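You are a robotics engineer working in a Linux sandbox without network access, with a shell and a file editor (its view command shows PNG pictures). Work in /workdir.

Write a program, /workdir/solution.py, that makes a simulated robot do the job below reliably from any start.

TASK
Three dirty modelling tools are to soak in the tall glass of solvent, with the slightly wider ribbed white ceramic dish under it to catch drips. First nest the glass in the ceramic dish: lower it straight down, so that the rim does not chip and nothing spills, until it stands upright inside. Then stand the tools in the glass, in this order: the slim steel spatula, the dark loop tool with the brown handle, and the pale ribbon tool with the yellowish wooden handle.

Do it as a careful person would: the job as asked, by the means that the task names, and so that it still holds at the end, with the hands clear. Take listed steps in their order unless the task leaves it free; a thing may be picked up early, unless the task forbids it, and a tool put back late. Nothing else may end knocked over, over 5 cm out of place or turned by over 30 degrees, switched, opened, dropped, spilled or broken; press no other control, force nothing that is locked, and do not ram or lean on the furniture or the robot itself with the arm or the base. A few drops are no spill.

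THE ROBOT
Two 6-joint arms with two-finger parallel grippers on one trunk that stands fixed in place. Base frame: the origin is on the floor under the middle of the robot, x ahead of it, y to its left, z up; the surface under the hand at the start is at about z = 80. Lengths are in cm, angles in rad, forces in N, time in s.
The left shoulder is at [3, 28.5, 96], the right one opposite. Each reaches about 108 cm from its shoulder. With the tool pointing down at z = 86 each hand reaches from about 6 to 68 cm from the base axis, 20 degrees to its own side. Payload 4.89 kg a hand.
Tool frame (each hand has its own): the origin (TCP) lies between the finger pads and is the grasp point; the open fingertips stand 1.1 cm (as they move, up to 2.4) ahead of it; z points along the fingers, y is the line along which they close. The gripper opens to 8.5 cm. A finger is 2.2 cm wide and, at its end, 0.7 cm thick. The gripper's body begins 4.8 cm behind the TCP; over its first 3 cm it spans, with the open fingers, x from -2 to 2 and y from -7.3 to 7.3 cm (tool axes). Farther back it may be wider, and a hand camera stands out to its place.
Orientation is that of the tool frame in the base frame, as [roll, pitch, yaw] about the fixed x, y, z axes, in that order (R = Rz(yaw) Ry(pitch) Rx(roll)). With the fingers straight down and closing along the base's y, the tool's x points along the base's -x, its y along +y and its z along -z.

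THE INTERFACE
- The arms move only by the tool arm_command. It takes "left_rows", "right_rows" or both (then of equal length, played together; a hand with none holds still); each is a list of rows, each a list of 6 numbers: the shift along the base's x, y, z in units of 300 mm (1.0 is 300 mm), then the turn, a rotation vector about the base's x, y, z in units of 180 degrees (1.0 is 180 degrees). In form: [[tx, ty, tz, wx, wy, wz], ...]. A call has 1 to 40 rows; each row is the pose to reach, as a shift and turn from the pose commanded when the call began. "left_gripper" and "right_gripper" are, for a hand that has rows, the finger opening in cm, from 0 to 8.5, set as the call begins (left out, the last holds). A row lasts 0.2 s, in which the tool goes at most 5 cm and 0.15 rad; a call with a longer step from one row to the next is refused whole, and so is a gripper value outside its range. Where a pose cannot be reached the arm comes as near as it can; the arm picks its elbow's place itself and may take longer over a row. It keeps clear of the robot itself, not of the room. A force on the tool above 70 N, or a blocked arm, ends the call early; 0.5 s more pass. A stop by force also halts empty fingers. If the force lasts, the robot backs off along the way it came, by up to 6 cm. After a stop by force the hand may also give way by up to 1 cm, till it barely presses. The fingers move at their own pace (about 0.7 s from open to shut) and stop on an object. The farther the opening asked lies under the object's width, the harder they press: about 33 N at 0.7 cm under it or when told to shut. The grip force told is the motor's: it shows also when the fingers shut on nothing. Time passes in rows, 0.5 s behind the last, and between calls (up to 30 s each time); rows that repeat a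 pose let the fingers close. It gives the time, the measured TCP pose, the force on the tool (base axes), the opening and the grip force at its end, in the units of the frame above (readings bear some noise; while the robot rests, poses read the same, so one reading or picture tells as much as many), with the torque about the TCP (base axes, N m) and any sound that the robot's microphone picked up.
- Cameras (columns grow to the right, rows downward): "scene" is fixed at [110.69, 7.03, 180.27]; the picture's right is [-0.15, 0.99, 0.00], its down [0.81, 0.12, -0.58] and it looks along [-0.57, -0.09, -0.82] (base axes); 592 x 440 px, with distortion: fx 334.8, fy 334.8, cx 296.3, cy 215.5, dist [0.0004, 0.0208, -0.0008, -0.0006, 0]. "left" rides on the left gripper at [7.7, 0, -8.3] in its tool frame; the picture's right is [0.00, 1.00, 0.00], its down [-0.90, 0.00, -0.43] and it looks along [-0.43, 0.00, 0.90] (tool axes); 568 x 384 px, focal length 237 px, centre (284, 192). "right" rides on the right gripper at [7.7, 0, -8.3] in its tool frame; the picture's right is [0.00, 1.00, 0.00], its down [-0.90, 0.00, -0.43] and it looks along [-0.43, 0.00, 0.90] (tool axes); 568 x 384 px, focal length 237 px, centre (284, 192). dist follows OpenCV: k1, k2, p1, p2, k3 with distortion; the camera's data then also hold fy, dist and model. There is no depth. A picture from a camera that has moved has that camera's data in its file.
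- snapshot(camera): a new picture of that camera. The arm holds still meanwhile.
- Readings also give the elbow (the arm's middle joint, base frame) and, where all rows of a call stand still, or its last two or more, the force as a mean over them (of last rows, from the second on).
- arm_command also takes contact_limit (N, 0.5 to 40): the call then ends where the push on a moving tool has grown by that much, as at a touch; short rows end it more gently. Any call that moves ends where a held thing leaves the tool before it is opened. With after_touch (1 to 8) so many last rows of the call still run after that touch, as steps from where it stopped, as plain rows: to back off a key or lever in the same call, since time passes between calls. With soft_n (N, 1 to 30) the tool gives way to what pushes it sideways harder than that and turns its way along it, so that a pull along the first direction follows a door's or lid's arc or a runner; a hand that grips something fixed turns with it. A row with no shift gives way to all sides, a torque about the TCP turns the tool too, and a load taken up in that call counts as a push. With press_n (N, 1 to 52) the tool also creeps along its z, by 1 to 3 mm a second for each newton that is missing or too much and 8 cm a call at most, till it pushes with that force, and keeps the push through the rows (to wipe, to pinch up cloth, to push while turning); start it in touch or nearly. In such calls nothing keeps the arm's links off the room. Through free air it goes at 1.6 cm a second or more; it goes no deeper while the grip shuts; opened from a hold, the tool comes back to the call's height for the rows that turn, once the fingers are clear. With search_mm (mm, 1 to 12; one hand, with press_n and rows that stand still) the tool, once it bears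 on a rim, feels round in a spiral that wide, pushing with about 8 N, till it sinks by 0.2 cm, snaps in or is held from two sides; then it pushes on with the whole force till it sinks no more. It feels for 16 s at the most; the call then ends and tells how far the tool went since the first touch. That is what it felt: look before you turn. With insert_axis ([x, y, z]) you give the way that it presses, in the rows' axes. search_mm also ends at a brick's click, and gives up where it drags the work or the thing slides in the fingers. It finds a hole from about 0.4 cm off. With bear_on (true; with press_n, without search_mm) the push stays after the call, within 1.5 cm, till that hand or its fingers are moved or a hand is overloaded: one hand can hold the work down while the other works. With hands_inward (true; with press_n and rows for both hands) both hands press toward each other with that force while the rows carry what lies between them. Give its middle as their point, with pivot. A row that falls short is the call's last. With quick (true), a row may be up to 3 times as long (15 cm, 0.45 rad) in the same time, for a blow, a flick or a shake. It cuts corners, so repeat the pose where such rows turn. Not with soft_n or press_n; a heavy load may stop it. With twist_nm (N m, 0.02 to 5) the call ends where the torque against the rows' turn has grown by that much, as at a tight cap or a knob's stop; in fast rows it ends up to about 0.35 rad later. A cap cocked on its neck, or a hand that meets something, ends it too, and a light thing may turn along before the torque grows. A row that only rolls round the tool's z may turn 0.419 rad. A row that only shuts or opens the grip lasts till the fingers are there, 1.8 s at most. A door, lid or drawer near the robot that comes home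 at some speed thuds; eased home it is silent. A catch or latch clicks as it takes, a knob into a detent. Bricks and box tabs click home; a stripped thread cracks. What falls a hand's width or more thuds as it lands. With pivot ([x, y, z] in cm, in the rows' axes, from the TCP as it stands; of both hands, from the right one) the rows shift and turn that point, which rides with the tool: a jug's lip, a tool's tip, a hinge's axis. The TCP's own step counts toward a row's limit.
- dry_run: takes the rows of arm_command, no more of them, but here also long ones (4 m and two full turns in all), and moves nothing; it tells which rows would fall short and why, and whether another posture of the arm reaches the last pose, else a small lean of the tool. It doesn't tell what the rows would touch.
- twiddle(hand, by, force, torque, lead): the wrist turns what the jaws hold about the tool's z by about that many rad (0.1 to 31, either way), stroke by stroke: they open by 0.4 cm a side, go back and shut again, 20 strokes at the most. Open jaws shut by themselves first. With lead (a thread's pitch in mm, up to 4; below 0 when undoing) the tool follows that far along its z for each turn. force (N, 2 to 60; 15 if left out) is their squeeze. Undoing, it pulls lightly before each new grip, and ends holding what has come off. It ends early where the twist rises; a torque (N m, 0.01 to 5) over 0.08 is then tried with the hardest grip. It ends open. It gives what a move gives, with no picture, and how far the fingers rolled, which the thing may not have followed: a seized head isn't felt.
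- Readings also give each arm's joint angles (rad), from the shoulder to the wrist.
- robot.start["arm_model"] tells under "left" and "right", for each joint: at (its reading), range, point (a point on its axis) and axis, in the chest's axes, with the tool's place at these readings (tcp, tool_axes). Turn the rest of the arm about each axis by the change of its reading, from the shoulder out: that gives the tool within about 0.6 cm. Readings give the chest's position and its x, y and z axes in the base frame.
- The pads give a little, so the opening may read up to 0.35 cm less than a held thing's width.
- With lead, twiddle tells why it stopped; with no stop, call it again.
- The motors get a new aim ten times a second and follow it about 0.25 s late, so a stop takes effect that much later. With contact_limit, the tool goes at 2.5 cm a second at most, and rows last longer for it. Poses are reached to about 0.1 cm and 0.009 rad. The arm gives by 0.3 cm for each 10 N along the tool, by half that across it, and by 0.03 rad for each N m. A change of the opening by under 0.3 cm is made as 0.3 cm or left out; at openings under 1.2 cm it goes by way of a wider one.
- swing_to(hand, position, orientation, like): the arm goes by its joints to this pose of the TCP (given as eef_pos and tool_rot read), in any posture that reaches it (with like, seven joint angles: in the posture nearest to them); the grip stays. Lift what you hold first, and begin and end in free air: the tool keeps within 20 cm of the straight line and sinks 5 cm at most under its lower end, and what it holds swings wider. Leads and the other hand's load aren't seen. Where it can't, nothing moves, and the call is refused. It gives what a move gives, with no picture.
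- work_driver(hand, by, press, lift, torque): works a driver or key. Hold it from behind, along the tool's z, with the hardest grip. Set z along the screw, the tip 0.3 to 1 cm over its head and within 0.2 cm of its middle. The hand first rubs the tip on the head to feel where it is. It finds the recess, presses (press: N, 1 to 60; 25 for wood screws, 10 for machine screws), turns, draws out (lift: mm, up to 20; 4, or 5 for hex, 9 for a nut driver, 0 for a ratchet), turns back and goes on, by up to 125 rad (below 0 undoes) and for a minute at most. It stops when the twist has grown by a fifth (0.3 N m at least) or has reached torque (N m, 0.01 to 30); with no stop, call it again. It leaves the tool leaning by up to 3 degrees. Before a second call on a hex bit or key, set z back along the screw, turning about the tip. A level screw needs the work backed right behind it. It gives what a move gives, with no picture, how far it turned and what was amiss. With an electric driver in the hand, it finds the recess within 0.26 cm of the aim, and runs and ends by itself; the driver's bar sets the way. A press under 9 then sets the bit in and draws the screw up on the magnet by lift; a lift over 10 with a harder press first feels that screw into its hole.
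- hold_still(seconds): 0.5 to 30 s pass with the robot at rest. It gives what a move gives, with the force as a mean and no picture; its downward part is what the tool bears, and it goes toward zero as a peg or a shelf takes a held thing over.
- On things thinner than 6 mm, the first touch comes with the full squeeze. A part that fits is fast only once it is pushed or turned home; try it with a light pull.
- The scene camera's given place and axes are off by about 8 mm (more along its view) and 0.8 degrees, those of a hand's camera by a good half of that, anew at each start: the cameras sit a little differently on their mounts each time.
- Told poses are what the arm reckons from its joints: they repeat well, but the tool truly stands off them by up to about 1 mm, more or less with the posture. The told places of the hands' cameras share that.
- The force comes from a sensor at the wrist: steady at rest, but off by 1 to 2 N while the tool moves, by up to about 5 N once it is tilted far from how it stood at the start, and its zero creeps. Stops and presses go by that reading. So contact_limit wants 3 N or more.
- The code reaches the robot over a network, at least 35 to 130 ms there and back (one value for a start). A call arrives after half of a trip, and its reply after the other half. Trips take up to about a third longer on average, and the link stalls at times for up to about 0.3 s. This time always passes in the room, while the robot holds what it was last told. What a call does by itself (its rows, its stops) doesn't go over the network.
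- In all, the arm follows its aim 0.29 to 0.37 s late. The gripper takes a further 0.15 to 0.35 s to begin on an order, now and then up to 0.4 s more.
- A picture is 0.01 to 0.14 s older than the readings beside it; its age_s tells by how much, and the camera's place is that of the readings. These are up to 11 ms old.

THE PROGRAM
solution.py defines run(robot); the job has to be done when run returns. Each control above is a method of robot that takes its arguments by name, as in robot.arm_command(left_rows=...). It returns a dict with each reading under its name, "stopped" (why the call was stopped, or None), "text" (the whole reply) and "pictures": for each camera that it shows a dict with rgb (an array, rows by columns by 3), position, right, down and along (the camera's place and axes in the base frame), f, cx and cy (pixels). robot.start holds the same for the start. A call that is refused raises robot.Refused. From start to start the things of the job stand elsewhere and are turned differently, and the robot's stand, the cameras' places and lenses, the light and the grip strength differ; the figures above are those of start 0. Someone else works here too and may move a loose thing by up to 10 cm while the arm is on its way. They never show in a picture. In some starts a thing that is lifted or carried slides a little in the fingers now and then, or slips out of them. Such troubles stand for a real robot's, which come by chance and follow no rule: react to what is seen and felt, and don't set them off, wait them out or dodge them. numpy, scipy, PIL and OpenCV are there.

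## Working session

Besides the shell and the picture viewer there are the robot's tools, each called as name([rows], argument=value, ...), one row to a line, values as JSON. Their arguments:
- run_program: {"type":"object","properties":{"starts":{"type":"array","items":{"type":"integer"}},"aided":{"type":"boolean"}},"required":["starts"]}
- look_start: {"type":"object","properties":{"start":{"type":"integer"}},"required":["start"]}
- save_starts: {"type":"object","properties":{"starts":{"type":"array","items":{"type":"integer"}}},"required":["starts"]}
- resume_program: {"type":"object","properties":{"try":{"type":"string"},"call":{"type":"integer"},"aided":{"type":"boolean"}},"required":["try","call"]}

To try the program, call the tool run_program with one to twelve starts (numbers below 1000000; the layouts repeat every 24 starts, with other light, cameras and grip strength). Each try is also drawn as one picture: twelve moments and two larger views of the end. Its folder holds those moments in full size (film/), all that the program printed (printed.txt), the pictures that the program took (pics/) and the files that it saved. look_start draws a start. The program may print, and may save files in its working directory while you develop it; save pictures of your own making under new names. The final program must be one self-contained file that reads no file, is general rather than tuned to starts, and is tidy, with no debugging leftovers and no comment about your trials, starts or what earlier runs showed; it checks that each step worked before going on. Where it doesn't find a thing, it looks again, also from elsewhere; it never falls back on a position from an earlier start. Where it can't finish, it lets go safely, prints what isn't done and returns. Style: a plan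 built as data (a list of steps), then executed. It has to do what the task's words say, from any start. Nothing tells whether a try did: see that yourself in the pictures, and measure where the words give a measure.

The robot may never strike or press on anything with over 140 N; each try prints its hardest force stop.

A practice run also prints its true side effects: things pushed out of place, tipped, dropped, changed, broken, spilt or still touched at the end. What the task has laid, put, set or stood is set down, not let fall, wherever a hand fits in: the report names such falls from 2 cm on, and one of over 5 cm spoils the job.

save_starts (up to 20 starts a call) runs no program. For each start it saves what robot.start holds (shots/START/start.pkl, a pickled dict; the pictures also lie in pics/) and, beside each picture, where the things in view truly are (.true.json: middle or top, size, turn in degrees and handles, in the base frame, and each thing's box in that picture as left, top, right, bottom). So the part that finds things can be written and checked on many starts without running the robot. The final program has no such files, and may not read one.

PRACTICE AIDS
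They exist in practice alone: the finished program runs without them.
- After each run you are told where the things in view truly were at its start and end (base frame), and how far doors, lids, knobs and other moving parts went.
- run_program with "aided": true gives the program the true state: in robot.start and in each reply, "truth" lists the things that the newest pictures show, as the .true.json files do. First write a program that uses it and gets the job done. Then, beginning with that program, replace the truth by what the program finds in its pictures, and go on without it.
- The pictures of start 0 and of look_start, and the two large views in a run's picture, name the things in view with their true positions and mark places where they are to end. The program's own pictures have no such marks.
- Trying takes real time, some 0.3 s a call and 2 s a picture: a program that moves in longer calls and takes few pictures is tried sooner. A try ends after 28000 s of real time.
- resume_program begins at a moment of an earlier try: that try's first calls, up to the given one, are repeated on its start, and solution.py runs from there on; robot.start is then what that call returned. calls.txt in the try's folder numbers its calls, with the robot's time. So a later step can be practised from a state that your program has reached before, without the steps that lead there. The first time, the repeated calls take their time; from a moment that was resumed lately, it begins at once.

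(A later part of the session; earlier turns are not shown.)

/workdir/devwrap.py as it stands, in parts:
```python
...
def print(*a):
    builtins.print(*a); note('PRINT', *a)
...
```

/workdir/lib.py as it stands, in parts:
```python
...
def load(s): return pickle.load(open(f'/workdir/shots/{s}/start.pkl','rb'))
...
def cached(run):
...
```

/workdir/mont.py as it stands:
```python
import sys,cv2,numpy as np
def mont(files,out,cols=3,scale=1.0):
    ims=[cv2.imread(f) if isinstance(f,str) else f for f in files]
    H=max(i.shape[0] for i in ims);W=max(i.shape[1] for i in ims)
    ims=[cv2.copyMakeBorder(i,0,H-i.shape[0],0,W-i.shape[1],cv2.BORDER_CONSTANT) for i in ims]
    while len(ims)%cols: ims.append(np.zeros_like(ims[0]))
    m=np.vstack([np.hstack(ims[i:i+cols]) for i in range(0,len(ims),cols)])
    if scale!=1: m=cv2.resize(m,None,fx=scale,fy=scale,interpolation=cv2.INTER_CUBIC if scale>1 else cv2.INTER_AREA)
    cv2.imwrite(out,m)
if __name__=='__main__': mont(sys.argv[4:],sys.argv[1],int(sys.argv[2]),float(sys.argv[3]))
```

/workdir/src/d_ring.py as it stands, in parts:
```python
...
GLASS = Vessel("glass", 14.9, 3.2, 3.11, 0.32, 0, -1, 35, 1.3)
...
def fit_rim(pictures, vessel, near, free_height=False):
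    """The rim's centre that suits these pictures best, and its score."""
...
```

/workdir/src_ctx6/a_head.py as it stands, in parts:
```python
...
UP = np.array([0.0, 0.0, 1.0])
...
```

```bash
cd /workdir && cat src/e_map.py src/f_tool.py
```

```text
# ---------------------------------------------------------------- the shape of the bench

SWEEP = np.arange(TABLE_Z - 1.5, TABLE_Z + 34, 0.5)


def sweep(picture, partners):
    """Surface points for every other pixel (NaN where unsure), from the height at which pictures agree."""
    def texture(p):
        image = np.log(cv2.GaussianBlur(p.grey, (0, 0), 0.9) + 10)
        return np.where(p.free > 0, image, np.nan).astype(np.float32)

    def mean(image):
        return cv2.sepFilter2D(image, -1, window, window)

    def lens(p):
        return np.array([[p.f, 0, p.centre[0]], [0, p.f, p.centre[1]], [0, 0, 1]]) @ p.axes.T

    window = np.float32([1, 2, 3, 3, 3, 2, 1]) / 15
    own = texture(picture)[::2, ::2]
    own_mean = mean(own)
    own_spread = mean(own * own) - own_mean ** 2
    to_rays = np.linalg.inv(lens(picture)) @ np.diag([2, 2, 1])
    agreement = np.empty((len(partners), len(SWEEP), *own.shape), np.float32)
    for row, partner in zip(agreement, partners):
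        image = texture(partner)
        for level, z in enumerate(SWEEP):
            plane = np.eye(3) + np.outer(picture.position - partner.position, UP) / (z - picture.position[2])
            warped = cv2.warpPerspective(image, lens(partner) @ plane @ to_rays, own.shape[::-1],
                                         flags=cv2.INTER_LINEAR | cv2.WARP_INVERSE_MAP, borderValue=np.nan)
            centre = mean(warped)
            spread = mean(warped * warped) - centre ** 2
            row[level] = (mean(warped * own) - centre * own_mean) / np.sqrt((spread + 5e-5) * (own_spread + 5e-5))
    agreement[np.isnan(agreement)] = 0
    agreement.sort(axis=0)
    score = agreement[-2:].mean(axis=0)
    best = np.clip(score.argmax(axis=0), 1, len(SWEEP) - 2)
    below, peak, above = (np.take_along_axis(score, best[None] + k, 0)[0] for k in (-1, 0, 1))
    z = SWEEP[best] + 0.25 * np.clip((above - below) / np.maximum(2 * peak - above - below, 1e-4), -1, 1)
    rival = np.max([np.where(np.abs(level - z) > 2.5, layer, -1) for level, layer in zip(SWEEP, score)], axis=0)
    pixels = 2.0 * np.stack(np.meshgrid(np.arange(own.shape[1]), np.arange(own.shape[0])), axis=-1)
    points = picture.on_level(pixels, z)
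    points[(peak < 0.6) | (1 - peak > 0.7 * (1 - rival)) | (picture.rays(pixels)[..., 2] > -0.45)] = np.nan
    return points


def surface_points(pictures):
    """The points on which the sweeps of several pictures agree."""
    def partners(p):
        rest = [o for o in pictures if np.linalg.norm(o.position - p.position) > 4]
        return sorted(rest, key=lambda o: np.linalg.norm(o.position - p.position))[:4]

    sweeps = [sweep(p, partners(p)) for p in pictures]
    cloud = []
    for picture, points in zip(pictures, sweeps):
        points = points[np.isfinite(points[..., 2])]
        votes = np.zeros(len(points))
        for witness, theirs in zip(pictures, sweeps):
            column, row = np.round(np.clip(witness.project(points) / 2, -1, 999)).astype(int).T
            inside = (column >= 0) & (row >= 0) & (column < theirs.shape[1]) & (row < theirs.shape[0])
            behind = np.full(len(points), np.nan)
            behind[inside] = points[inside, 2] - theirs[row[inside], column[inside], 2]
            votes += (np.abs(behind) < 0.7) - 0.5 * (behind > 2.5)
        cloud.append(points[votes >= 2])
    return np.vstack(cloud)


class Bench:
    """What things can lie on (a height map) and how far each place is from anything solid."""

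    LOW, HIGH, CELL = np.array([12.0, -75.0, 78.0]), np.array([120.0, 80.0, 122.0]), 0.5
    BERTH = 3.0           # how much more room a wary move leaves to things that stand up

    def __init__(self, cloud):
        shape = tuple(np.int32((self.HIGH - self.LOW) / self.CELL))
        counts = np.histogramdd(cloud, shape, list(zip(self.LOW, self.HIGH)))[0].astype(np.float32)
        heights = self.LOW[2] + self.CELL * (np.arange(shape[2]) + 0.5)
        self.ground, seen = self.lowest_layer(counts, heights)
        self.extent = ndimage.binary_fill_holes(cv2.morphologyEx(np.uint8(seen), cv2.MORPH_CLOSE, np.ones((25, 25))))
        above = np.float32(heights) - np.float32(self.ground[..., None])
        raised = counts * (above > 1.8)
        clumps, _ = ndimage.label(ndimage.uniform_filter(raised, 3) * 27 > 2.5, np.ones((3, 3, 3)))
        tall = (clumps > 0) & (raised > 0)
        tall[tall] = (np.bincount(clumps[tall], raised[tall]) > 250)[clumps[tall]]
        solid = ndimage.maximum_filter1d(tall, 4, axis=2, origin=-2) | self.props(tall, above)
        to_ground, to_things = self.clearance(above > 0), self.clearance(~solid)
        self.free = [np.minimum(to_ground, to_things - berth) for berth in (0, self.BERTH)]

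    @staticmethod
    def clearance(free):
        """How far each cell is from the nearest one that is not free, found layer by layer and then upward."""
        level = np.dstack([cv2.distanceTransform(np.uint8(layer), cv2.DIST_L2, cv2.DIST_MASK_PRECISE).clip(0, 40)
                           for layer in np.moveaxis(free, 2, 0)])
        rises = np.arange(-40.0, 41.0)[None, None]
        return Bench.CELL * np.sqrt(ndimage.grey_erosion(level ** 2, structure=-rises ** 2, mode="nearest"))

    @staticmethod
    def props(tall, above):
        """Room for legs too thin to be seen, under and round whatever seems to hover near the ground."""
        hovering = tall & (above > 4) & (above < 13)
        under = np.logical_or.accumulate(hovering[..., ::-1], axis=2)[..., ::-1]
        return ndimage.binary_dilation(under, cv2.getStructuringElement(cv2.MORPH_ELLIPSE, (7, 7))[..., None]) & (above < 9)

    @staticmethod
    def lowest_layer(counts, heights):
        """The median height of the low points round each cell; gaps take after their neighbours."""
        low = np.cumsum(ndimage.uniform_filter(counts[..., heights < TABLE_Z + 10], (3, 3, 1)), axis=2)
        median = heights[0] + Bench.CELL * (np.clip(
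            (low[..., -1:] / 2 - low[..., :-1]) / (np.diff(low, axis=2) + 1e-6), 0, 1).sum(axis=2) + 0.5)
        seen = ndimage.binary_opening(low[..., -1] > 0.8, np.ones((3, 3)))
        nearest = ndimage.distance_transform_edt(~seen, return_distances=False, return_indices=True)
        ground = ndimage.median_filter(median[tuple(nearest)], 7)
        return np.where(ground < TABLE_Z + 0.6, TABLE_Z, ground), seen

    def cells(self, points):
        return np.moveaxis((points - self.LOW[:points.shape[-1]]) / self.CELL - 0.5, -1, 0)

    def height(self, points):
        points = np.asarray(points)
        return ndimage.map_coordinates(self.ground, self.cells(points[..., :2].reshape(-1, 2)),
                                       order=1, mode="nearest").reshape(points.shape[:-1])

    def covers(self, points):
        return ndimage.map_coordinates(self.extent, self.cells(points[..., :2]), order=0)

    def distance(self, points, wary=False):
        inside = np.clip(points, self.LOW, self.HIGH)
        distance = ndimage.map_coordinates(self.free[wary], self.cells(inside), order=1, mode="nearest")
        return distance - self.CELL / 2 + np.maximum(points[..., 2] - self.HIGH[2], 0)

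    def in_sight(self, eye, points):
        """Whether nothing solid stands between the eye and each point."""
        toward = unit(eye - points)
        return np.all([self.distance(points + toward * reach) > 0.6 for reach in np.arange(3.0, 30.0, 2.0)], axis=0)


# ---------------------------------------------------------------- finding the tools

@dataclass(frozen=True)
class Finish:
    """A surface's tone and its tolerances. Yellowness fades with the light; a rare finish is not seen near by."""
    tone: tuple
    tolerance: tuple
    fading: float = 0.0
    rare: bool = False

    def match(self, tones):
        off = tones - np.float32(self.tone)
        off[..., 2] -= self.fading * off[..., 0]
        off /= np.float32(self.tolerance)
        return 1 / (1 + 0.25 * np.einsum("...k,...k", off, off) ** 2)


@dataclass(frozen=True)
class Part:
    """A stretch of a tool, measured from its butt. With a weight below 0 it must not look like this."""
    start: float
    length: int
    radius: float
    finish: Finish
    weight: float


@dataclass(frozen=True)
class Tool:
    name: str
    length: float
    handle: float         # its length
    parts: tuple
    sure: float           # a score that no other thing reaches
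    grips: tuple          # where it may be held, from the butt, best first
    lean: float           # the hand's best lean for that, in degrees
    widths: tuple         # least and greatest opening while it is held
    firm: tuple           # the same for a grip out of which it can neither roll nor be squeezed
    release: float        # the opening that lets it go
    tip_radius: float
    two_ended: bool = False
    oval: bool = False
    blurred_parts: tuple = ()         # how it looks from afar, where that differs
    wire: tuple = ()                  # the corners of a flat wire loop: from the butt, off the axis
    held_parts: tuple = ()            # its outline where it hangs from the hand, in any light
    standing_parts: tuple = ()        # how its upper end looks where it stands in the glass
    standing_sure: float = 0.0        # a score that the glass does not reach without it


ANY = Finish((5.5, 0.2, 0.2), (9, 9, 9))
STEEL = Finish((5.8, 0.08, 0.08), (9, 0.08, 0.08), rare=True)
BROWN = Finish((5.05, 0.45, 0.115), (0.65, 0.11, 0.042), 0.05, rare=True)
BLURRED_BROWN = Finish((4.95, 0.47, 0.17), (0.5, 0.07, 0.05), rare=True)
PALE_WOOD = Finish((5.85, 0.31, 0.26), (1.0, 0.065, 0.05))
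DULL_METAL = Finish((5.5, 0.22, 0.18), (1.1, 0.2, 0.1))
FERRULE = Finish((4.7, 0.35, 0.18), (0.9, 0.18, 0.1))
DARK = Finish((4.0, 0.4, 0.1), (0.9, 0.4, 0.2))
UPRIGHT_BROWN = Finish((4.8, 0.40, 0.15), (0.9, 0.17, 0.08))
UPRIGHT_WOOD = Finish((5.4, 0.41, 0.23), (1.3, 0.11, 0.08))

SPATULA = Tool(
    "steel spatula", 16.0, 16.0,
    (Part(0.0, 5, 0.25, STEEL, 0.3), Part(5.0, 6, 0.25, STEEL, 0.4), Part(11.0, 5, 0.25, STEEL, 0.3),
     Part(-1.2, 1, 0.25, STEEL, -0.6), Part(16.2, 1, 0.25, STEEL, -0.6)),
    sure=0.62, grips=(5.0, 4.3), lean=56, widths=(0.2, 0.9), firm=(0.45, 0.9), release=1.25, tip_radius=0.45,
    two_ended=True,
    held_parts=(Part(6.0, 6, 0.25, ANY, 0.3), Part(12.0, 3, 0.3, ANY, 0.3), Part(14.9, 1, 0.25, ANY, 0.4),
                Part(16.1, 1, 0.25, ANY, -0.8)),
    standing_parts=(Part(0.1, 2, 0.25, ANY, 0.5), Part(2.6, 5, 0.25, ANY, 0.5), Part(-1.4, 1, 0.25, ANY, -0.7)),
    standing_sure=0.52)
LOOP_TOOL = Tool(
    "dark loop tool", 11.1, 7.05,
    (Part(0.05, 3, 0.42, BROWN, 0.35), Part(3.05, 4, 0.42, BROWN, 0.4), Part(7.4, 1, 0.17, DULL_METAL, 0.25),
     Part(-1.2, 1, 0.42, BROWN, -0.7), Part(9.0, 1, 0.42, BROWN, -0.7), Part(11.3, 2, 0.2, ANY, -0.4)),
    sure=0.44, grips=(1.4, 1.9), lean=66, widths=(0.35, 1.2), firm=(0.68, 1.0), release=1.35, tip_radius=0.9,
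    blurred_parts=(Part(0.05, 3, 0.42, BLURRED_BROWN, 0.45), Part(3.05, 4, 0.42, BLURRED_BROWN, 0.55),
                   Part(-1.2, 1, 0.42, BLURRED_BROWN, -0.7), Part(8.6, 1, 0.42, BLURRED_BROWN, -0.7)),
    held_parts=(Part(3.0, 3, 0.42, DARK, 0.35), Part(6.0, 1, 0.42, DARK, 0.45), Part(7.3, 1, 0.17, ANY, 0.2),
                Part(7.2, 1, 0.42, DARK, -0.8), Part(9.7, 2, 0.42, ANY, -0.5)),
    standing_parts=(Part(0.1, 3, 0.42, UPRIGHT_BROWN, 0.6), Part(3.1, 3, 0.42, ANY, 0.4),
                    Part(-1.4, 1, 0.42, ANY, -0.7)),
    standing_sure=0.48,
    wire=((9.7, 0.3), (10.7, 0.85), (11.0, 0.6), (11.0, -0.6), (10.7, -0.85), (9.7, -0.3)))
RIBBON_TOOL = Tool(
    "pale ribbon tool", 15.9, 12.5,
    (Part(0.3, 7, 0.63, PALE_WOOD, 0.35), Part(7.5, 5, 0.46, PALE_WOOD, 0.3), Part(12.7, 2, 0.3, FERRULE, 0.35),
     Part(-1.1, 1, 0.6, PALE_WOOD, -0.2), Part(11.4, 1, 0.3, FERRULE, -0.6), Part(15.4, 1, 0.3, FERRULE, -0.5)),
    sure=0.53, grips=(2.0, 3.0, 4.0), lean=54, widths=(0.45, 1.7), firm=(0.72, 0.9), release=1.9, tip_radius=0.4,
    oval=True,
    held_parts=(Part(4.5, 4, 0.6, ANY, 0.3), Part(8.5, 4, 0.45, ANY, 0.3), Part(13.6, 1, 0.3, DARK, 0.4),
                Part(14.8, 1, 0.3, DARK, -0.6), Part(16.0, 1, 0.3, ANY, -0.5)),
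    standing_parts=(Part(0.1, 3, 0.63, UPRIGHT_WOOD, 0.6), Part(3.1, 4, 0.63, ANY, 0.4),
                    Part(-1.4, 1, 0.63, ANY, -0.7)),
    standing_sure=0.45)

TONE_STEPS = np.float32([0.15, 0.03, 0.03])       # differences in tone that just catch the eye
USUAL_LIGHT, DEEP_SHADE = 5.8, 4.6
TOP_CELL = 0.2


def across(radius):
    """Where to sample across a rod: the ground near by, its flank, three places on it, and so on out."""
    half = np.array([0.5 * radius, radius + 0.25, radius + 1.1])
    return np.r_[-half[::-1], 0.0, half]


def rod_evidence(tones, finish):
    """How much seven tones taken across a rod (first axis) look like one, from 0 to 1."""
    left, on, right = tones[1], (tones[2] + tones[3] + tones[4]) / 3, tones[5]
    offset, span = (on - left) / TONE_STEPS, (right - left) / TONE_STEPS
    share = np.clip(np.einsum("...k,...k", offset, span) / (np.einsum("...k,...k", span, span) + 1e-3), 0, 1)
    offset -= share[..., None] * span
    contrast = np.einsum("...k,...k", offset, offset) ** 0.75
    evidence = contrast / (contrast + 2.0)
    if not finish.rare:
        return evidence * finish.match(on)
    alike = [finish.match(tone) for tone in (tones[0], *tones[2:5], tones[6])]
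    return (evidence * (alike[1] + 2 * alike[2] + alike[3]) / 4
            * (1 - np.maximum(alike[0], alike[4]) + 0.55 * np.minimum(alike[0], alike[4])))


def tool_score(parts, evidences):
    score = 1.0
    for part, evidence in zip(parts, evidences):
        score = score * ((evidence + 0.02) ** part.weight if part.weight > 0 else 1 + part.weight * evidence)
    return score


@dataclass(frozen=True)
class Rod:
    """Where a tool is: its butt, the direction from there to its tip, and how well that was seen."""
    tool: Tool
    butt: np.ndarray
    axis: np.ndarray
    score: float = 0.0

    def at(self, distance):
        return self.butt + np.multiply.outer(distance, self.axis)

    @property
    def middle(self):
        return self.at(self.tool.length / 2)

    @property
    def tip(self):
        return self.at(self.tool.length)

    @property
    def on_table(self):
        return self.middle[2] < TABLE_Z + 1.2

    def swung(self, pivot, angle):
        """The tool turned about the upright through a place on it."""
        axis = turn(UP * angle) @ self.axis
        return replace(self, butt=self.at(pivot) - pivot * axis, axis=axis)

    def reversed(self):
        """The tool the other way round, with its handle where it was."""
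        return replace(self, butt=self.at(self.tool.handle), axis=-self.axis)

    def carried(self, p, R):
        """From a hand's frame into the room."""
        return replace(self, butt=p + R @ self.butt, axis=R @ self.axis)

    def seen_from(self, p, R):
        """From the room into a hand's frame."""
        return replace(self, butt=(self.butt - p) @ R, axis=self.axis @ R)

    def balls(self, count=16):
        stations = np.linspace(0.3, self.tool.length - self.tool.tip_radius, count)
        solid = [part for part in self.tool.parts if part.weight > 0]
        radii = np.interp(stations, [part.start + part.length / 2 for part in solid], [part.radius for part in solid])
        return np.column_stack([self.at(stations), np.r_[radii[:-1], self.tool.tip_radius]])


def rod_scores(pictures, tool, butts, axes, parts=()):
    """How well the pictures show the tool (or these parts for it) at each of these places, from 0 to 1."""
    parts = parts or tool.parts
    sums, counts = np.zeros((2, len(parts), len(butts)))
    for picture in pictures:
        sides = unit(np.cross(axes, butts + axes * tool.length / 2 - picture.position))[:, None, None]
        for index, part in enumerate(parts):
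            stations = part.start + np.arange(part.length)[:, None] + [0.17, 0.5, 0.83]
            line = butts[:, None, None] + stations[..., None] * axes[:, None, None]
            tones, seen = picture.sample(picture.tones, line + np.multiply.outer(across(part.radius), sides))
            tones = tones.mean(axis=3)
            seen = seen[1:-1].all(axis=(0, 3)) & (tones[..., 0].max(axis=0) > DEEP_SHADE)
            weights = np.where(seen, 1.0, 0.25)
            evidence = np.where(seen, rod_evidence(tones, part.finish), 0.15)
            sums[index] += np.sum(weights * evidence, axis=1)
            counts[index] += weights.sum(axis=1)
    return tool_score(parts, sums / counts)


def fit_rod(pictures, rod, side, pivot, steps, parts=()):
    """Refine a rod. The steps: along it, toward side, across both, and turns about pivot toward the last two."""
    frame = aimed(rod.axis, side).T[[2, 0, 1]]

    def places(x):
        axes = unit(rod.axis + x[:, 3:] @ frame[1:])
        return rod.at(pivot) + x[:, :3] @ frame - pivot * axes, axes

    def score(x):
        return rod_scores(pictures, rod.tool, *places(x), parts)

    best = climb(score, np.zeros(5), steps)[None]
    butts, axes = places(best)
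    return Rod(rod.tool, butts[0], axes[0], float(score(best)[0]))


def laid_on(bench, rod):
    """The rod, given from above, resting on the ground under it."""
    stations = np.linspace(0, rod.tool.length, 16)
    slope, level = np.polyfit(stations, bench.height(rod.at(stations)), 1)
    return replace(rod, butt=np.r_[rod.butt[:2], level + 0.35], axis=unit(np.r_[unit(rod.axis[:2]), slope]))


def top_view(pictures, bench, low, high):
    """The pictures blended into one view from straight above, and the place of each of its cells."""
    grid = level_grid(low, high, TOP_CELL)
    grid[..., 2] = bench.height(grid) + 0.35
    total, weights = np.zeros(grid.shape, np.float32), np.zeros(grid.shape[:2], np.float32)
    for picture in pictures:
        tones, seen = picture.sample(picture.tones, grid)
        coarse = grid[2::5, 2::5]
        offsets = picture.position - coarse
        sharpness = bench.in_sight(picture.position, coarse) * (offsets[..., 2] / np.sum(offsets ** 2, axis=-1)) ** 4
        weight = cv2.resize(np.float32(1e6 * sharpness), seen.shape[::-1]) * seen
        weight *= cv2.blur(np.float32(weight > 0), (15, 15)) ** 4
        lit = np.float32(seen & (tones[..., 0] > DEEP_SHADE))
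        tones[..., 0] -= cv2.blur((tones[..., 0] - USUAL_LIGHT) * lit, (61, 61)) / (cv2.blur(lit, (61, 61)) + 0.2)
        total += tones * weight[..., None]
        weights += weight
    roughness = cv2.morphologyEx(np.float32(grid[..., 2]), cv2.MORPH_GRADIENT, np.ones((7, 7)))
    usable = (weights > 1e-3) & (roughness < 1.8) & bench.covers(grid)
    return np.where(usable[..., None], total / (weights[..., None] + 1e-9), np.nan).astype(np.float32), grid


def distinct(rods, count):
    """The best rods, without those that repeat a better one."""
    kept = []
    for rod in sorted(rods, key=lambda rod: -rod.score):
        if all(np.linalg.norm(rod.at(3.5) - better.at(3.5)) > 3 and np.linalg.norm(rod.middle - better.middle) > 3
               for better in kept):
            kept.append(rod)
    return kept[:count]


def shifted(image, right, down):
    """The image as seen so many cm farther right and down."""
    return cv2.warpAffine(image, np.float32([[1, 0, -right / TOP_CELL], [0, 1, -down / TOP_CELL]]), image.shape[1::-1])


def lying_candidates(view, grid, tool, count, blurred):
    """The likeliest places of the tool in a top view, best first."""
    parts = blurred and tool.blurred_parts or tool.parts
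    middle, found = np.array(view.shape[1::-1]) / 2, []
    for azimuth in np.radians(np.arange(0, 180, 2.5)):
        axes = np.column_stack([heading(azimuth)[1::-1], heading(azimuth + np.pi / 2)[1::-1]])
        size = np.int32(2 * middle @ np.abs(axes))
        to_view = np.column_stack([axes, middle - axes @ size / 2])
        turned = cv2.warpAffine(view, to_view, size, flags=cv2.INTER_LINEAR | cv2.WARP_INVERSE_MAP,
                                borderValue=(np.nan,) * 3)
        turned = cv2.filter2D(turned, -1, np.full((1, round(1 / TOP_CELL)), TOP_CELL))
        pieces = {key: np.nan_to_num(rod_evidence([shifted(turned, 0, w) for w in across(key[0])], key[1]))
                  for key in {(part.radius, part.finish) for part in parts}}
        for way in (1,) if tool.two_ended else (1, -1):
            score = tool_score(parts, [
                shifted(cv2.blur(pieces[part.radius, part.finish], (round(part.length / TOP_CELL) - 4, 1)),
                        way * (part.start + part.length / 2), 0) for part in parts])
            for _ in range(count):
                _, best, _, (column, row) = cv2.minMaxLoc(score)
                cv2.circle(score, (column, row), round(3 / TOP_CELL), 0, -1)
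                butt = grid[0, 0] + TOP_CELL * np.r_[(to_view @ [column, row, 1])[::-1], 0]
                found.append(Rod(tool, butt, way * heading(azimuth), best))
    return distinct(found, count)


def supported(bench, tool, butts, axes):
    """How believable it is that the tool rests there, neither sunk into the ground nor floating, from 0 to 1."""
    points = butts[:, None] + np.linspace(0, tool.length, 6)[:, None] * axes[:, None]
    ground = bench.height(points[:, :, None] + 3.0 * SPOKES[::6])
    sunk = (ground.min(axis=-1) - points[..., 2]).max(axis=-1)
    afloat = (points[..., 2] - ground.max(axis=-1)).min(axis=-1) - 0.9
    return 1 / (1 + np.maximum(0, np.maximum(sunk, afloat)) ** 2)


def in_depth(pictures, bench, picture, rod):
    """Slide a rod's ends along one picture's rays to where all the pictures agree best."""
    heights = np.arange(TABLE_Z + 0.3, TABLE_Z + 9.5, 0.3)
    butts, tips = (picture.on_level(picture.project(end), z.ravel())
                   for end, z in zip((rod.butt, rod.tip), np.meshgrid(heights, heights)))
    axes = unit(tips - butts)
    butts = (butts + tips - axes * rod.tool.length) / 2
    scores = rod_scores(pictures, rod.tool, butts, axes) * supported(bench, rod.tool, butts, axes)
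    best = np.argmax(scores - 0.1 * np.abs(axes[:, 2]))
    return Rod(rod.tool, butts[best], axes[best], scores[best])


def spotted(pictures, bench, tool, centre, reach):
    """Likely places of a tool round centre, on the table or on what stands there, each seen in one picture."""
    low, high = centre[:2] - reach, centre[:2] + reach
    ground = bench.height(level_grid(low, high, 1.0))
    raised = ground > TABLE_Z + 3
    levels = [np.median(ground[part]) + 0.4 for part in (raised, ~raised) if part.mean() > 0.03]
    rods = []
    for picture, level in itertools.product(pictures, levels):
        grid = level_grid(low, high, TOP_CELL, level)
        tones, seen = picture.sample(picture.tones, grid)
        tones[~seen] = np.nan
        blurred = np.linalg.norm(picture.position - centre) > 30
        rods += [in_depth(pictures, bench, picture, rod) for rod in lying_candidates(tones, grid, tool, 2, blurred)]
    return rods


def wire_score(pictures, rod):
    """How well the pictures show the tool's wire loop at the rod's tip, however it is rolled, from 0 to 1."""
    frame, corners = aimed(rod.axis, UP).T, np.array(rod.tool.wire)
    starts, ends = corners[:-1:2], corners[1::2]
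    marks = starts + np.linspace(0, 1, 5)[:, None, None] * (ends - starts)

    def score(x):
        spread = np.cos(x[:, 3:]) * frame[1] + np.sin(x[:, 3:]) * frame[0]
        planes = np.stack(np.broadcast_arrays(rod.axis, spread), axis=1)[:, None]
        points = (rod.butt + x[:, :3] @ frame)[:, None, None] + marks @ planes
        total = 0
        for picture in pictures:
            flanks = 0.22 * unit(np.cross((ends - starts) @ planes, points - picture.position))
            tones, seen = picture.sample(picture.tones, np.array([points - flanks, points, points + flanks]))
            left, on, right = tones[..., 0]
            ridge = np.maximum(on - np.maximum(left, right), np.minimum(left, right) - on)
            total = total + (np.tanh(np.maximum(ridge, 0) / 0.12) * seen.all(axis=0)).mean(axis=1)
        return np.prod(total / len(pictures) + 0.02, axis=1) ** (1 / len(starts))

    return float(score(climb(score, np.zeros(4), (0.1, 0.1, 0.12, 0.12))[None])[0])


def refined(pictures, rod):
    """The rod fitted in all its freedoms, whichever way round suits the pictures better."""
    def fit(start):
        found = fit_rod(pictures, start, np.cross(UP, start.axis), 4.0, (0.25, 0.15, 0.2, 0.025, 0.035))
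        return replace(found, score=found.score * (0.5 + wire_score(pictures, found))) if rod.tool.wire else found

    rod = fit(rod)
    return rod if rod.tool.two_ended else max(rod, fit(rod.reversed()), key=lambda option: option.score)


def standing_in(pictures, rim, tools):
    """The places of these tools in the glass, each with its tip on the floor, leaning on the wall or on another."""
    depth = GLASS.height - GLASS.floor
    tips = level_grid((-2.4, -2.4), (2.5, 2.5), 0.6, -depth).reshape(-1, 3)
    tips = tips[np.linalg.norm(tips[:, :2], axis=1) < GLASS_BORE - 0.3]
    found = {}
    for tool in sorted(tools, key=lambda tool: -tool.parts[0].radius):
        rests = np.vstack([(GLASS_BORE - tool.parts[0].radius) * SPOKES, 1.6 * SPOKES[::3], 0.7 * SPOKES[::8]])
        rests += UP * min(0.0, tool.length - 0.3 - depth)
        axes = unit(tips[:, None] - rests).reshape(-1, 3)
        butts = rim + np.repeat(tips, len(rests), axis=0) - tool.length * axes
        scores = rod_scores(pictures, tool, butts, axes, tool.standing_parts)
        for rod in found.values():
            apart = np.linalg.norm(np.cross((butts + np.multiply.outer([1, 5], axes)) - rod.butt, rod.axis), axis=-1)
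            scores *= apart.mean(axis=0) > rod.tool.parts[0].radius + tool.parts[0].radius
        best = np.argmax(scores)
        found[tool] = fit_rod(pictures, Rod(tool, butts[best], axes[best]), heading(0), 2.0,
                              (0.15, 0.1, 0.1, 0.015, 0.015), tool.standing_parts)
    return found


def in_fingers(pictures, held, grip, p, R):
    """A held rod (in the hand's frame) as the pictures show it, in case it has slid or swung in the fingers."""
    slides, swings = (part.reshape(-1, 1) for part in np.meshgrid(np.arange(-2, 2.1, 0.2), np.arange(-1.3, 0.4, 0.02)))
    axes = turn(swings * [0, 1, 0]) @ held.axis
    butts = held.at(grip) + (slides - grip) * axes
    scores = rod_scores(pictures, held.tool, p + butts @ R.T, axes @ R.T, held.tool.held_parts)
    best = np.argmax(scores * (0.75 + 0.25 / (1 + slides ** 2 + (swings / 0.1) ** 2)).ravel())
    rod = Rod(held.tool, butts[best], axes[best]).carried(p, R)
    return fit_rod(pictures, rod, R[:, 1], grip, (0, 0.05, 0, 0.01, 0), held.tool.held_parts).seen_from(p, R)
```

```bash
cd /workdir && grep -l "glass_slide  -> 1.15" runs/*/log.txt; for f in $(grep -l "glass_slide  -> 1.15" runs/*/log.txt); do echo == $f; grep -n -A14 "glass_slide  -> 1.15" $f | cut -c1-200; done; grep -h "plan_glass" runs/0[23]*/log.txt | sed 's/.*GP(\([a-z]*\) \([0-9.]*\).*/\2/' | sort | uniq -c
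```

```text
runs/020_start48/log.txt
runs/031_start28/log.txt
== runs/020_start48/log.txt
37:  144  306    glass_slide  -> 1.15 
38-  149  315     pic 38 call 83 right carry_glass [ 25.98 -14.1  115.5 ]
39-  149  315       MOVED tall glass [38.1, 6.3, 93.3] 120.0 0 [85.8, 100.8]
40-  149  315     fit_rim ['dish'] -> ([37.95  6.28 84.6 ], 0.87) 
41-  149  315    sight ['dish'] -> True (array([37.95,  6.28, 84.6 ]), 'TRUE [38.0, 6.3, 82.3] yaw -149.0 tilt 0 z [80.0, 84.6]')
42-  157  329   feel  -> True (array([0.08, 0.01, 2.52]), [1.7, -1.6, -5.2], 6.03)
43-  160  333   grip  -> 8.53 
44-  168  344     pic 39 call 90 left look_into_glass [ 47.33  -3.75 100.55]
45-  168  344       MOVED tall glass [38.1, 6.3, 88.3] 120.0 0 [80.8, 95.8]
46-  172  349     pic 40 call 92 left look_into_glass [ 49.44   9.47 103.47]
47-  176  355     pic 41 call 94 left look_into_glass [ 35.08  11.61 107.59]
48-  180  361     pic 42 call 96 left look_into_glass [ 32.38   4.97 107.65]
49-  185  366     pic 43 call 98 left look_into_glass [ 38.04   0.41 107.6 ]
50-  185  367     fit_rim ['glass'] -> ([38.09  6.29 95.7 ], 0.57) 
51-  185  367    sight ['glass'] -> True (array([38.09,  6.29, 95.7 ]), 'TRUE [38.1, 6.3, 88.3] yaw 120.0 tilt 0 z [80.8, 95.8]')
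== runs/031_start28/log.txt
46:  149  279    glass_slide  -> 1.15 
47-  154  293     pic 38 call 84 left carry_glass [ 23.63  16.35 108.06]
48-  154  293       MOVED tall glass [23.4, 4.8, 92.0] -42.0 2 [84.4, 99.7]
49-  154  293       MOVED spirit dish [23.3, 11.9, 82.3] -2.0 0 [80.0, 84.6]
50-  154  293     fit_rim ['dish'] -> ([23.28 11.88 84.6 ], 0.84) 
51-  154  293    sight ['dish'] -> True (array([23.28, 11.88, 84.6 ]), 'TRUE [23.3, 11.9, 82.3] yaw -2.0 tilt 0 z [80.0, 84.6]')
52-  162  303   feel  -> True (array([ 0.02, -0.04,  3.18]), [2.5, -1.0, -1.1], 6.13)
53-  164  306   grip  -> 8.53 
54-  167  309 PRINT Trying to nest the glass in the dish: the dish has been moved.
55-  175  318     pic 39 call 91 left locate [ 14.15  11.88 102.18]
56-  175  318       MOVED tall glass [24.1, 2.3, 87.5] -42.0 0 [80.0, 95.0]
57-  175  318     fit_rim ['dish'] -> ([23.53 11.81 84.6 ], 0.83) 
58-  175  318    sight ['dish'] -> True (array([23.53, 11.81, 84.6 ]), 'TRUE [23.3, 11.9, 82.3] yaw -2.0 tilt 0 z [80.0, 84.6]')
59-  180  323     pic 40 call 93 left locate [ 13.68   8.49 110.86]
60-  180  323     fit_rim ['glass'] -> ([24.11  2.32 94.9 ], 0.99) 
     23 7.0
```

```bash
cd /workdir && cat lib.py && cat > t50.py <<'EOF'
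from lib import *
import glob
for run in sorted(glob.glob('runs/03[01]_start*'))+['runs/020_start48']:
    log=pickle.load(open(run+'/log.pkl','rb'))
    idx=[i for i,e in enumerate(log) if 'glass_slide' in e['tag']]
    pics,_=cached(run)
    for i in idx:
        p=np.array(log[i]['now'][log[i]['cam']+'_eef_pos']); rim=p+UP*(GLASS.height-7)
        print(run[5:],i)
        for sel in ([i-1,i],[i-1],[i]):
            print('   ',' '.join('%2d'%(100*max(0,fit_rim([pics[k] for k in sel],GLASS,rim-UP*s)[1])) for s in np.arange(-0.35,5.5,0.25)))
EOF
python t50.py 2>&1 | tail -90
```

```text
import glob,pickle
for _f in sorted(glob.glob('/workdir/src/*.py')): exec(compile(open(_f).read(),_f,'exec'))
np.set_printoptions(precision=2,suppress=True,linewidth=170)
def load(s): return pickle.load(open(f'/workdir/shots/{s}/start.pkl','rb'))
class FakeRobot:
    class Refused(Exception): pass
    def __init__(s,st): s.start=st
def robot_balls(arms,now):
    out=[]
    for h in HANDS:
        w=now[h+'_grip_width']
        c,r=arms[h].balls(np.array(now[h+'_joint angles'])[Arm.JOINTS],np.vstack([finger_balls(w),gripper_balls(w)])); out.append(np.column_stack([c[0],r]))
    return np.vstack(out)
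def loadrun(path):
    L=pickle.load(open(path+'/log.pkl','rb')); st=load(0); arms={h:Arm(st,h) for h in HANDS}; mounts={h:Camera() for h in HANDS}
    P=[]
    for e in L:
        if e['cam']=='scene': continue
        p=Picture(mounts[e['cam']],e['pic'],robot_balls(arms,e['now'])); p.hand=e['cam']; p.tag=e['tag']; p.truth={t['name']:t for t in e.get('truth') or []}; p.now=e['now']; P.append(p)
    return P,mounts
RUNS=['runs/005_start0']+['runs/006_start%d'%i for i in range(1,9)]
def bgr(p): return np.uint8(p.rgb[...,::-1]).copy()
from mont import mont
def getrun(run):
    P,m=loadrun(run); M=pickle.load(open('mounts.pkl','rb'))
    if run not in M:
        calibrate([p for p in P if p.tag=='survey'],list(m.values())); M[run]={h:v.mount.copy() for h,v in m.items()}; pickle.dump(M,open('mounts.pkl','wb'))
    for h in m: m[h].mount[:]=M[run][h]
    balance_colours([p for p in P if p.tag=='survey'],list(m.values()))
    for p in P: p.free=p.clear_of(p.robot_balls,0.3)
    return P
def truth0(run):
    s=int(run.split('start')[1])%24; d={}
    import json
    for c in ('left','right','scene'):
        for t in json.load(open(f'shots/{s}/pics/000_{c}.true.json'))['things']: d[t['name']]=t
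    return d
def topview(cloud,k=4,lo=(10,-70),hi=(120,70)):
    n=((hi[0]-lo[0])*2,(hi[1]-lo[1])*2); H=np.full(n,np.nan); ij=np.int32((cloud[:,:2]-lo)*2); ok=(ij>=0).all(1)&(ij<n).all(1)
    o=np.argsort(cloud[ok,2]); H[tuple(ij[ok][o].T)]=cloud[ok,2][o]
    return colour(H,k)
def colour(H,k):
    v=np.uint8(np.interp(np.nan_to_num(H),[79,81,85,88,112],[0,40,80,190,255])); im=cv2.applyColorMap(v,cv2.COLORMAP_TURBO); im[np.isnan(H)]=255
    return cv2.resize(im,None,fx=k/2,fy=k/2,interpolation=cv2.INTER_NEAREST)
SURV=['runs/011_start%d'%i for i in (0,1,11,12,13,14)]
import os
def getcloud(run,P):
    f=run+'/cloud.npy'
    if not os.path.exists(f): np.save(f,surface_points([p for p in P if p.tag=='survey']))
    return np.load(f)
def getbench(run,P):
    T=truth0(run); return Bench(getcloud(run,P),[np.array(T[n]['centre']) for n in('tall glass','spirit dish')])

def true_rod(run,name):
    sg,z0,sl,half={'steel spatula':(-1,85.78,0,7.85),'dark loop tool':(1,87.0,0,5.65),'pale ribbon tool':(1,86.65,-0.105,8.0)}[name]
    t=truth0(run)[name]; u=unit(heading(np.radians(t['yaw']+(1.0 if sg>0 else 0)))*sg+UP*sl); return np.array([*t['centre'][:2],z0])-half*u,u
def showtones(v):
    s=np.exp(np.clip(v[...,0],2,7)); g=(s*(1-v[...,1]+v[...,2]))/3; return np.uint8(np.clip(np.stack([g-v[...,2]*s,g,g+v[...,1]*s],-1),0,255))
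def getlog(run,which=None):
    """pictures of a devwrap run, and its bench"""
    L=pickle.load(open(run+'/log.pkl','rb')); st=load(0); arms={h:Arm(st,h) for h in HANDS}; cams={h:Camera() for h in HANDS}
    for h,m in pickle.load(open(run+'/mounts.pkl','rb')).items(): cams[h].mount[:]=m
    P=[]
    for e in L:
        d=dict(e['pic']); d['rgb']=cv2.imdecode(d['rgb'],cv2.IMREAD_UNCHANGED)
        p=Picture(cams[e['cam']],d,robot_balls(arms,e['now'])); p.hand=e['cam']; p.tag=e['tag']; p.truth={t['name']:t for t in e.get('truth') or []}; p.now=e['now']; P.append(p)
    balance_colours([p for p in P if p.tag=='survey'],list(cams.values()))
    b=Bench.__new__(Bench); b.__dict__=pickle.load(open(run+'/bench.pkl','rb')); b.free=np.float32(b.free)
    return P,b
TOOLS={'steel spatula':SPATULA,'dark loop tool':LOOP_TOOL,'pale ribbon tool':RIBBON_TOOL}
COLL=['runs/014_start%d'%i for i in (2,3,5,9,12,14)]
def strip(p,butt,axis,length,k=20,w=2.5,m=2.5):
    side=unit(np.cross(axis,butt+axis*length/2-p.position))
    s,t=np.meshgrid(np.arange(-m,length+m,1/k),np.arange(-w,w,1/k))
    v,seen=p.sample(np.float32(p.rgb/p.camera.cast),butt+s[...,None]*axis+t[...,None]*side)
    return np.uint8(np.clip(v[...,::-1],0,255)*(0.5+0.5*seen[...,None]))
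def parts_of(pics,rod,coloured=()):
    global tool_score
    keep=tool_score; out=[]
    def spy(parts,ev): out.append(np.array(ev)[:,0]); return keep(parts,ev)
    tool_score=spy
    try: s=rod_scores(pics,rod.tool,rod.butt[None],rod.axis[None],coloured)[0]
    finally: tool_score=keep
    return round(s,2),out[0]
import copyreg
def cached(run):
    f=run+'/P.pkl'
    if not os.path.exists(f):
        P,b=getlog(run)
        pickle.dump([(dict(p.__dict__,camera=None,rgb=np.uint8(p.rgb),grey=None),p.camera.cast) for p in P],open(f,'wb'))
    P=[]
    for d,cast in pickle.load(open(f,'rb')):
        p=Picture.__new__(Picture); p.__dict__=d; p.camera=Camera(); p.camera.cast=cast; p.grey=p.rgb@np.float32([.3,.5,.2]); P.append(p)
    b=Bench.__new__(Bench); b.__dict__=pickle.load(open(run+'/bench.pkl','rb')); b.free=np.float32(b.free)
    return P,b
030_start37 37
    74 75 72 59 26 17 12 10 13 14  9 13 11 11 11  3  5  7  5  5  6  9 14 20
    89 89 89 82 17 18  5  5 10  9 12 13 12 12 11  1  3  3  1  2  4  1  1  1
    61 81 70 52 42 15 20 17 23 20 23 22 17 17 15 10  9 17 19  8  4 13 20 26
030_start38 37
    30 66 45 42 36 40 45 47 42 40 33 28 24 22  5  2  6 13 14  9  5  0  0  0
    66 68 68 75 77 75 71 71 65 50 52 49 49 50  4  4  4  4  4  4  4  3  3  3
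    12 65 47  7 14  6  7 21 27 13 15 13 11  8  9  1  8 18 30 24 15 10  1  0
030_start39 37
    38 64 42 33 13 19 14 14 13 13 10 10  2  8  7  4  0  0  1  3 11 11  8  6
     8 11 11 11  7  2  2  1  0  0  0  0  0  0  0  2  2  2  2  2  2  0  0  0
    51 73 51 30 13 21 16 17 14 12 17 18  6 10 15 12  1  0  2  6 10 20 16 14
030_start40 37
    74 88 70 49 34 21 16 11  3  4  8  5  8  9 10  6  0  0  0  0  4  0  2  0
    99 99 99 73 23  7  5 10  9  8  8  8  6  7  7  8  3  4  5  3  6  5  7  6
    63 73 79 76 55 36 21 22 10 11  9 14 14 19 19 17  2  3  3  0  6  0  4  2
030_start51 37
    48 53 40 19 13 10 11 11 18 16 15 10  8  4  1  1  3  0  1  4  0  5 19 15
    71 77 76 27 10  9  7  9  9 11 12 13 13 13  6  6  7  6  4  1  0  0  0  0
    26 64 80 48 13 19 17 17 25 22 23 19 14 17  8  7  3  2  1 12  9  7 21 27
030_start60 37
     8 50 39 34 19  7  5  9 15 16 13  9  8  4  1  4  6  3  8  7  7  4  0  1
     8  8  8  7  0  2  1  1  0  0  0  0  0  0  0  3  3  4  2  3  3  2  2  0
     5 59 51 18 20  6  6 11 16 22 20 13 14 15  8  6  7  7  8  9 11  8  0  3
031_start26 37
    43 64 62 51 33 19 16  5  0  1  0  5  6  9 11  8  2  0  0  0  0  0  0  0
    17 17 17 17 17 17 17  0  0  0  0  0  0  0  0  0  0  0  0  0  0  0  0  0
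    49 81 70 60 45 34 25  7  4  2  5  3 10 14 17 16  6  0  0  0  0  0  0  0
031_start28 37
     2  6  3  0 20 36 66 47 31 21 20 22 11 11  7  3  0  0  0  0  0  0  0  0
     1  1  4  4 36 39 36 40 42 22  9  6  6  6  6  4  0  0  0  0  0  0  0  2
     5  6  2  0  9 37 63 39 44 37 34 41 41 17 15  6  0  0  0  0  0  0  0  0
031_start28 48
    22 56 47 30 21 18 22  7  5  6  4  3  0  5  7  0  0  0  0  0  0  0 22  0
    13 14 15 15 14 15 15 17 18 18 18 21 21 21 22 21  0  0 21  0  0  0  0  0
    32 68 62 46 49 25 35 13  6 11  8  1  1  4  2  3  2  2  0  0  0  0  4  6
031_start38 37
    28 78 46 40 41 41 48 47 46 42 36 31 30 26 24 34 37 14 14  6  0  0  0  0
    63 66 73 74 75 76 78 72 66 62 56 47 52 52 54 54 54  4  4  3  2  2  2  1
    23 80 44  9  4  6  9 15 20 25 15 20 12  7  7 10 28 27 31 13  0  0  0  1
031_start40 37
    72 82 69 43 31 17 13  9  8  1  7  8 13 10 10  7  3  3  0  0  0  1  1  0
    99 99 99 54 20 14  9  6  9 12 13 12  7  5  6  5  6  8  5  7  1  1  2  2
    71 73 70 70 50 21 19 19 16  7 10 13 12 19 13 17  3  2  5  3  2  2  1  1
031_start42 37
    45 58 41 41 39 19 10  4  7  4  9 23 15  6  0  2  0  4  0  1  0  2  0  1
    34 42 44 44 22  7  8  6  6  8  7  8  7  8 11 11 10  8  6  1  2  3  4  4
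    47 58 53 50 57 29 10  5  6  5  9 35 20 21  5  1  3  3  0  3  0  4  2  0
031_start44 37
    38 63 61 44 28 17 12 10 19 17 24 17 15 11 15 19  9  5  7  8 18 16 21 12
     8  8  8  4  3  4  2  3  0  0  0  0  0  0  0  0  0  0  0  0  0  2  2  2
    45 75 61 60 29 21 16 12 25 23 33 28 25 18 30 35 17 11 10 12 25 28 33 25
031_start45 37
    50 84 66 42 35 24  9  6  5  8  3  2  0  2  0  0  0  0  6  4  3  3  0  0
    88 89 89 62 20  7  5  5  5  5  5  8  8  5  1  1  0  2  1  1  1  0  1  0
    48 79 75 75 67 45 17 11 12 15  0  0  1  3  0  5  5 12 16 12 16 12  0  0
031_start46 37
    43 58 57 23 13 13  8  3  4  2  0  6  3  0  0  0  0  3  9  0  1  4 16  4
    67 67 67 38 13  8  9  9  8 10  8 11 10 10  4  5  5  7  7  1  1  1  1  0
    15 66 54 31 35 26 21  8  0  1  2  0  5  8  0  0  5  3  1  8  3  3 19  6
020_start48 37
     3  5  4 50 57 59 66 62 52 45 15 12 14 10 12  1  0  0  0  0  0  0  0  0
     9  8  6 69 74 78 78 77 70 59 12 12 11 10  8  0  0  0  0  0  0  0  0  0
     5  5  4 11 25 61 76 65 61 47 38 37 31 26  6  9  1  2  0  0  0  0  0  0
```

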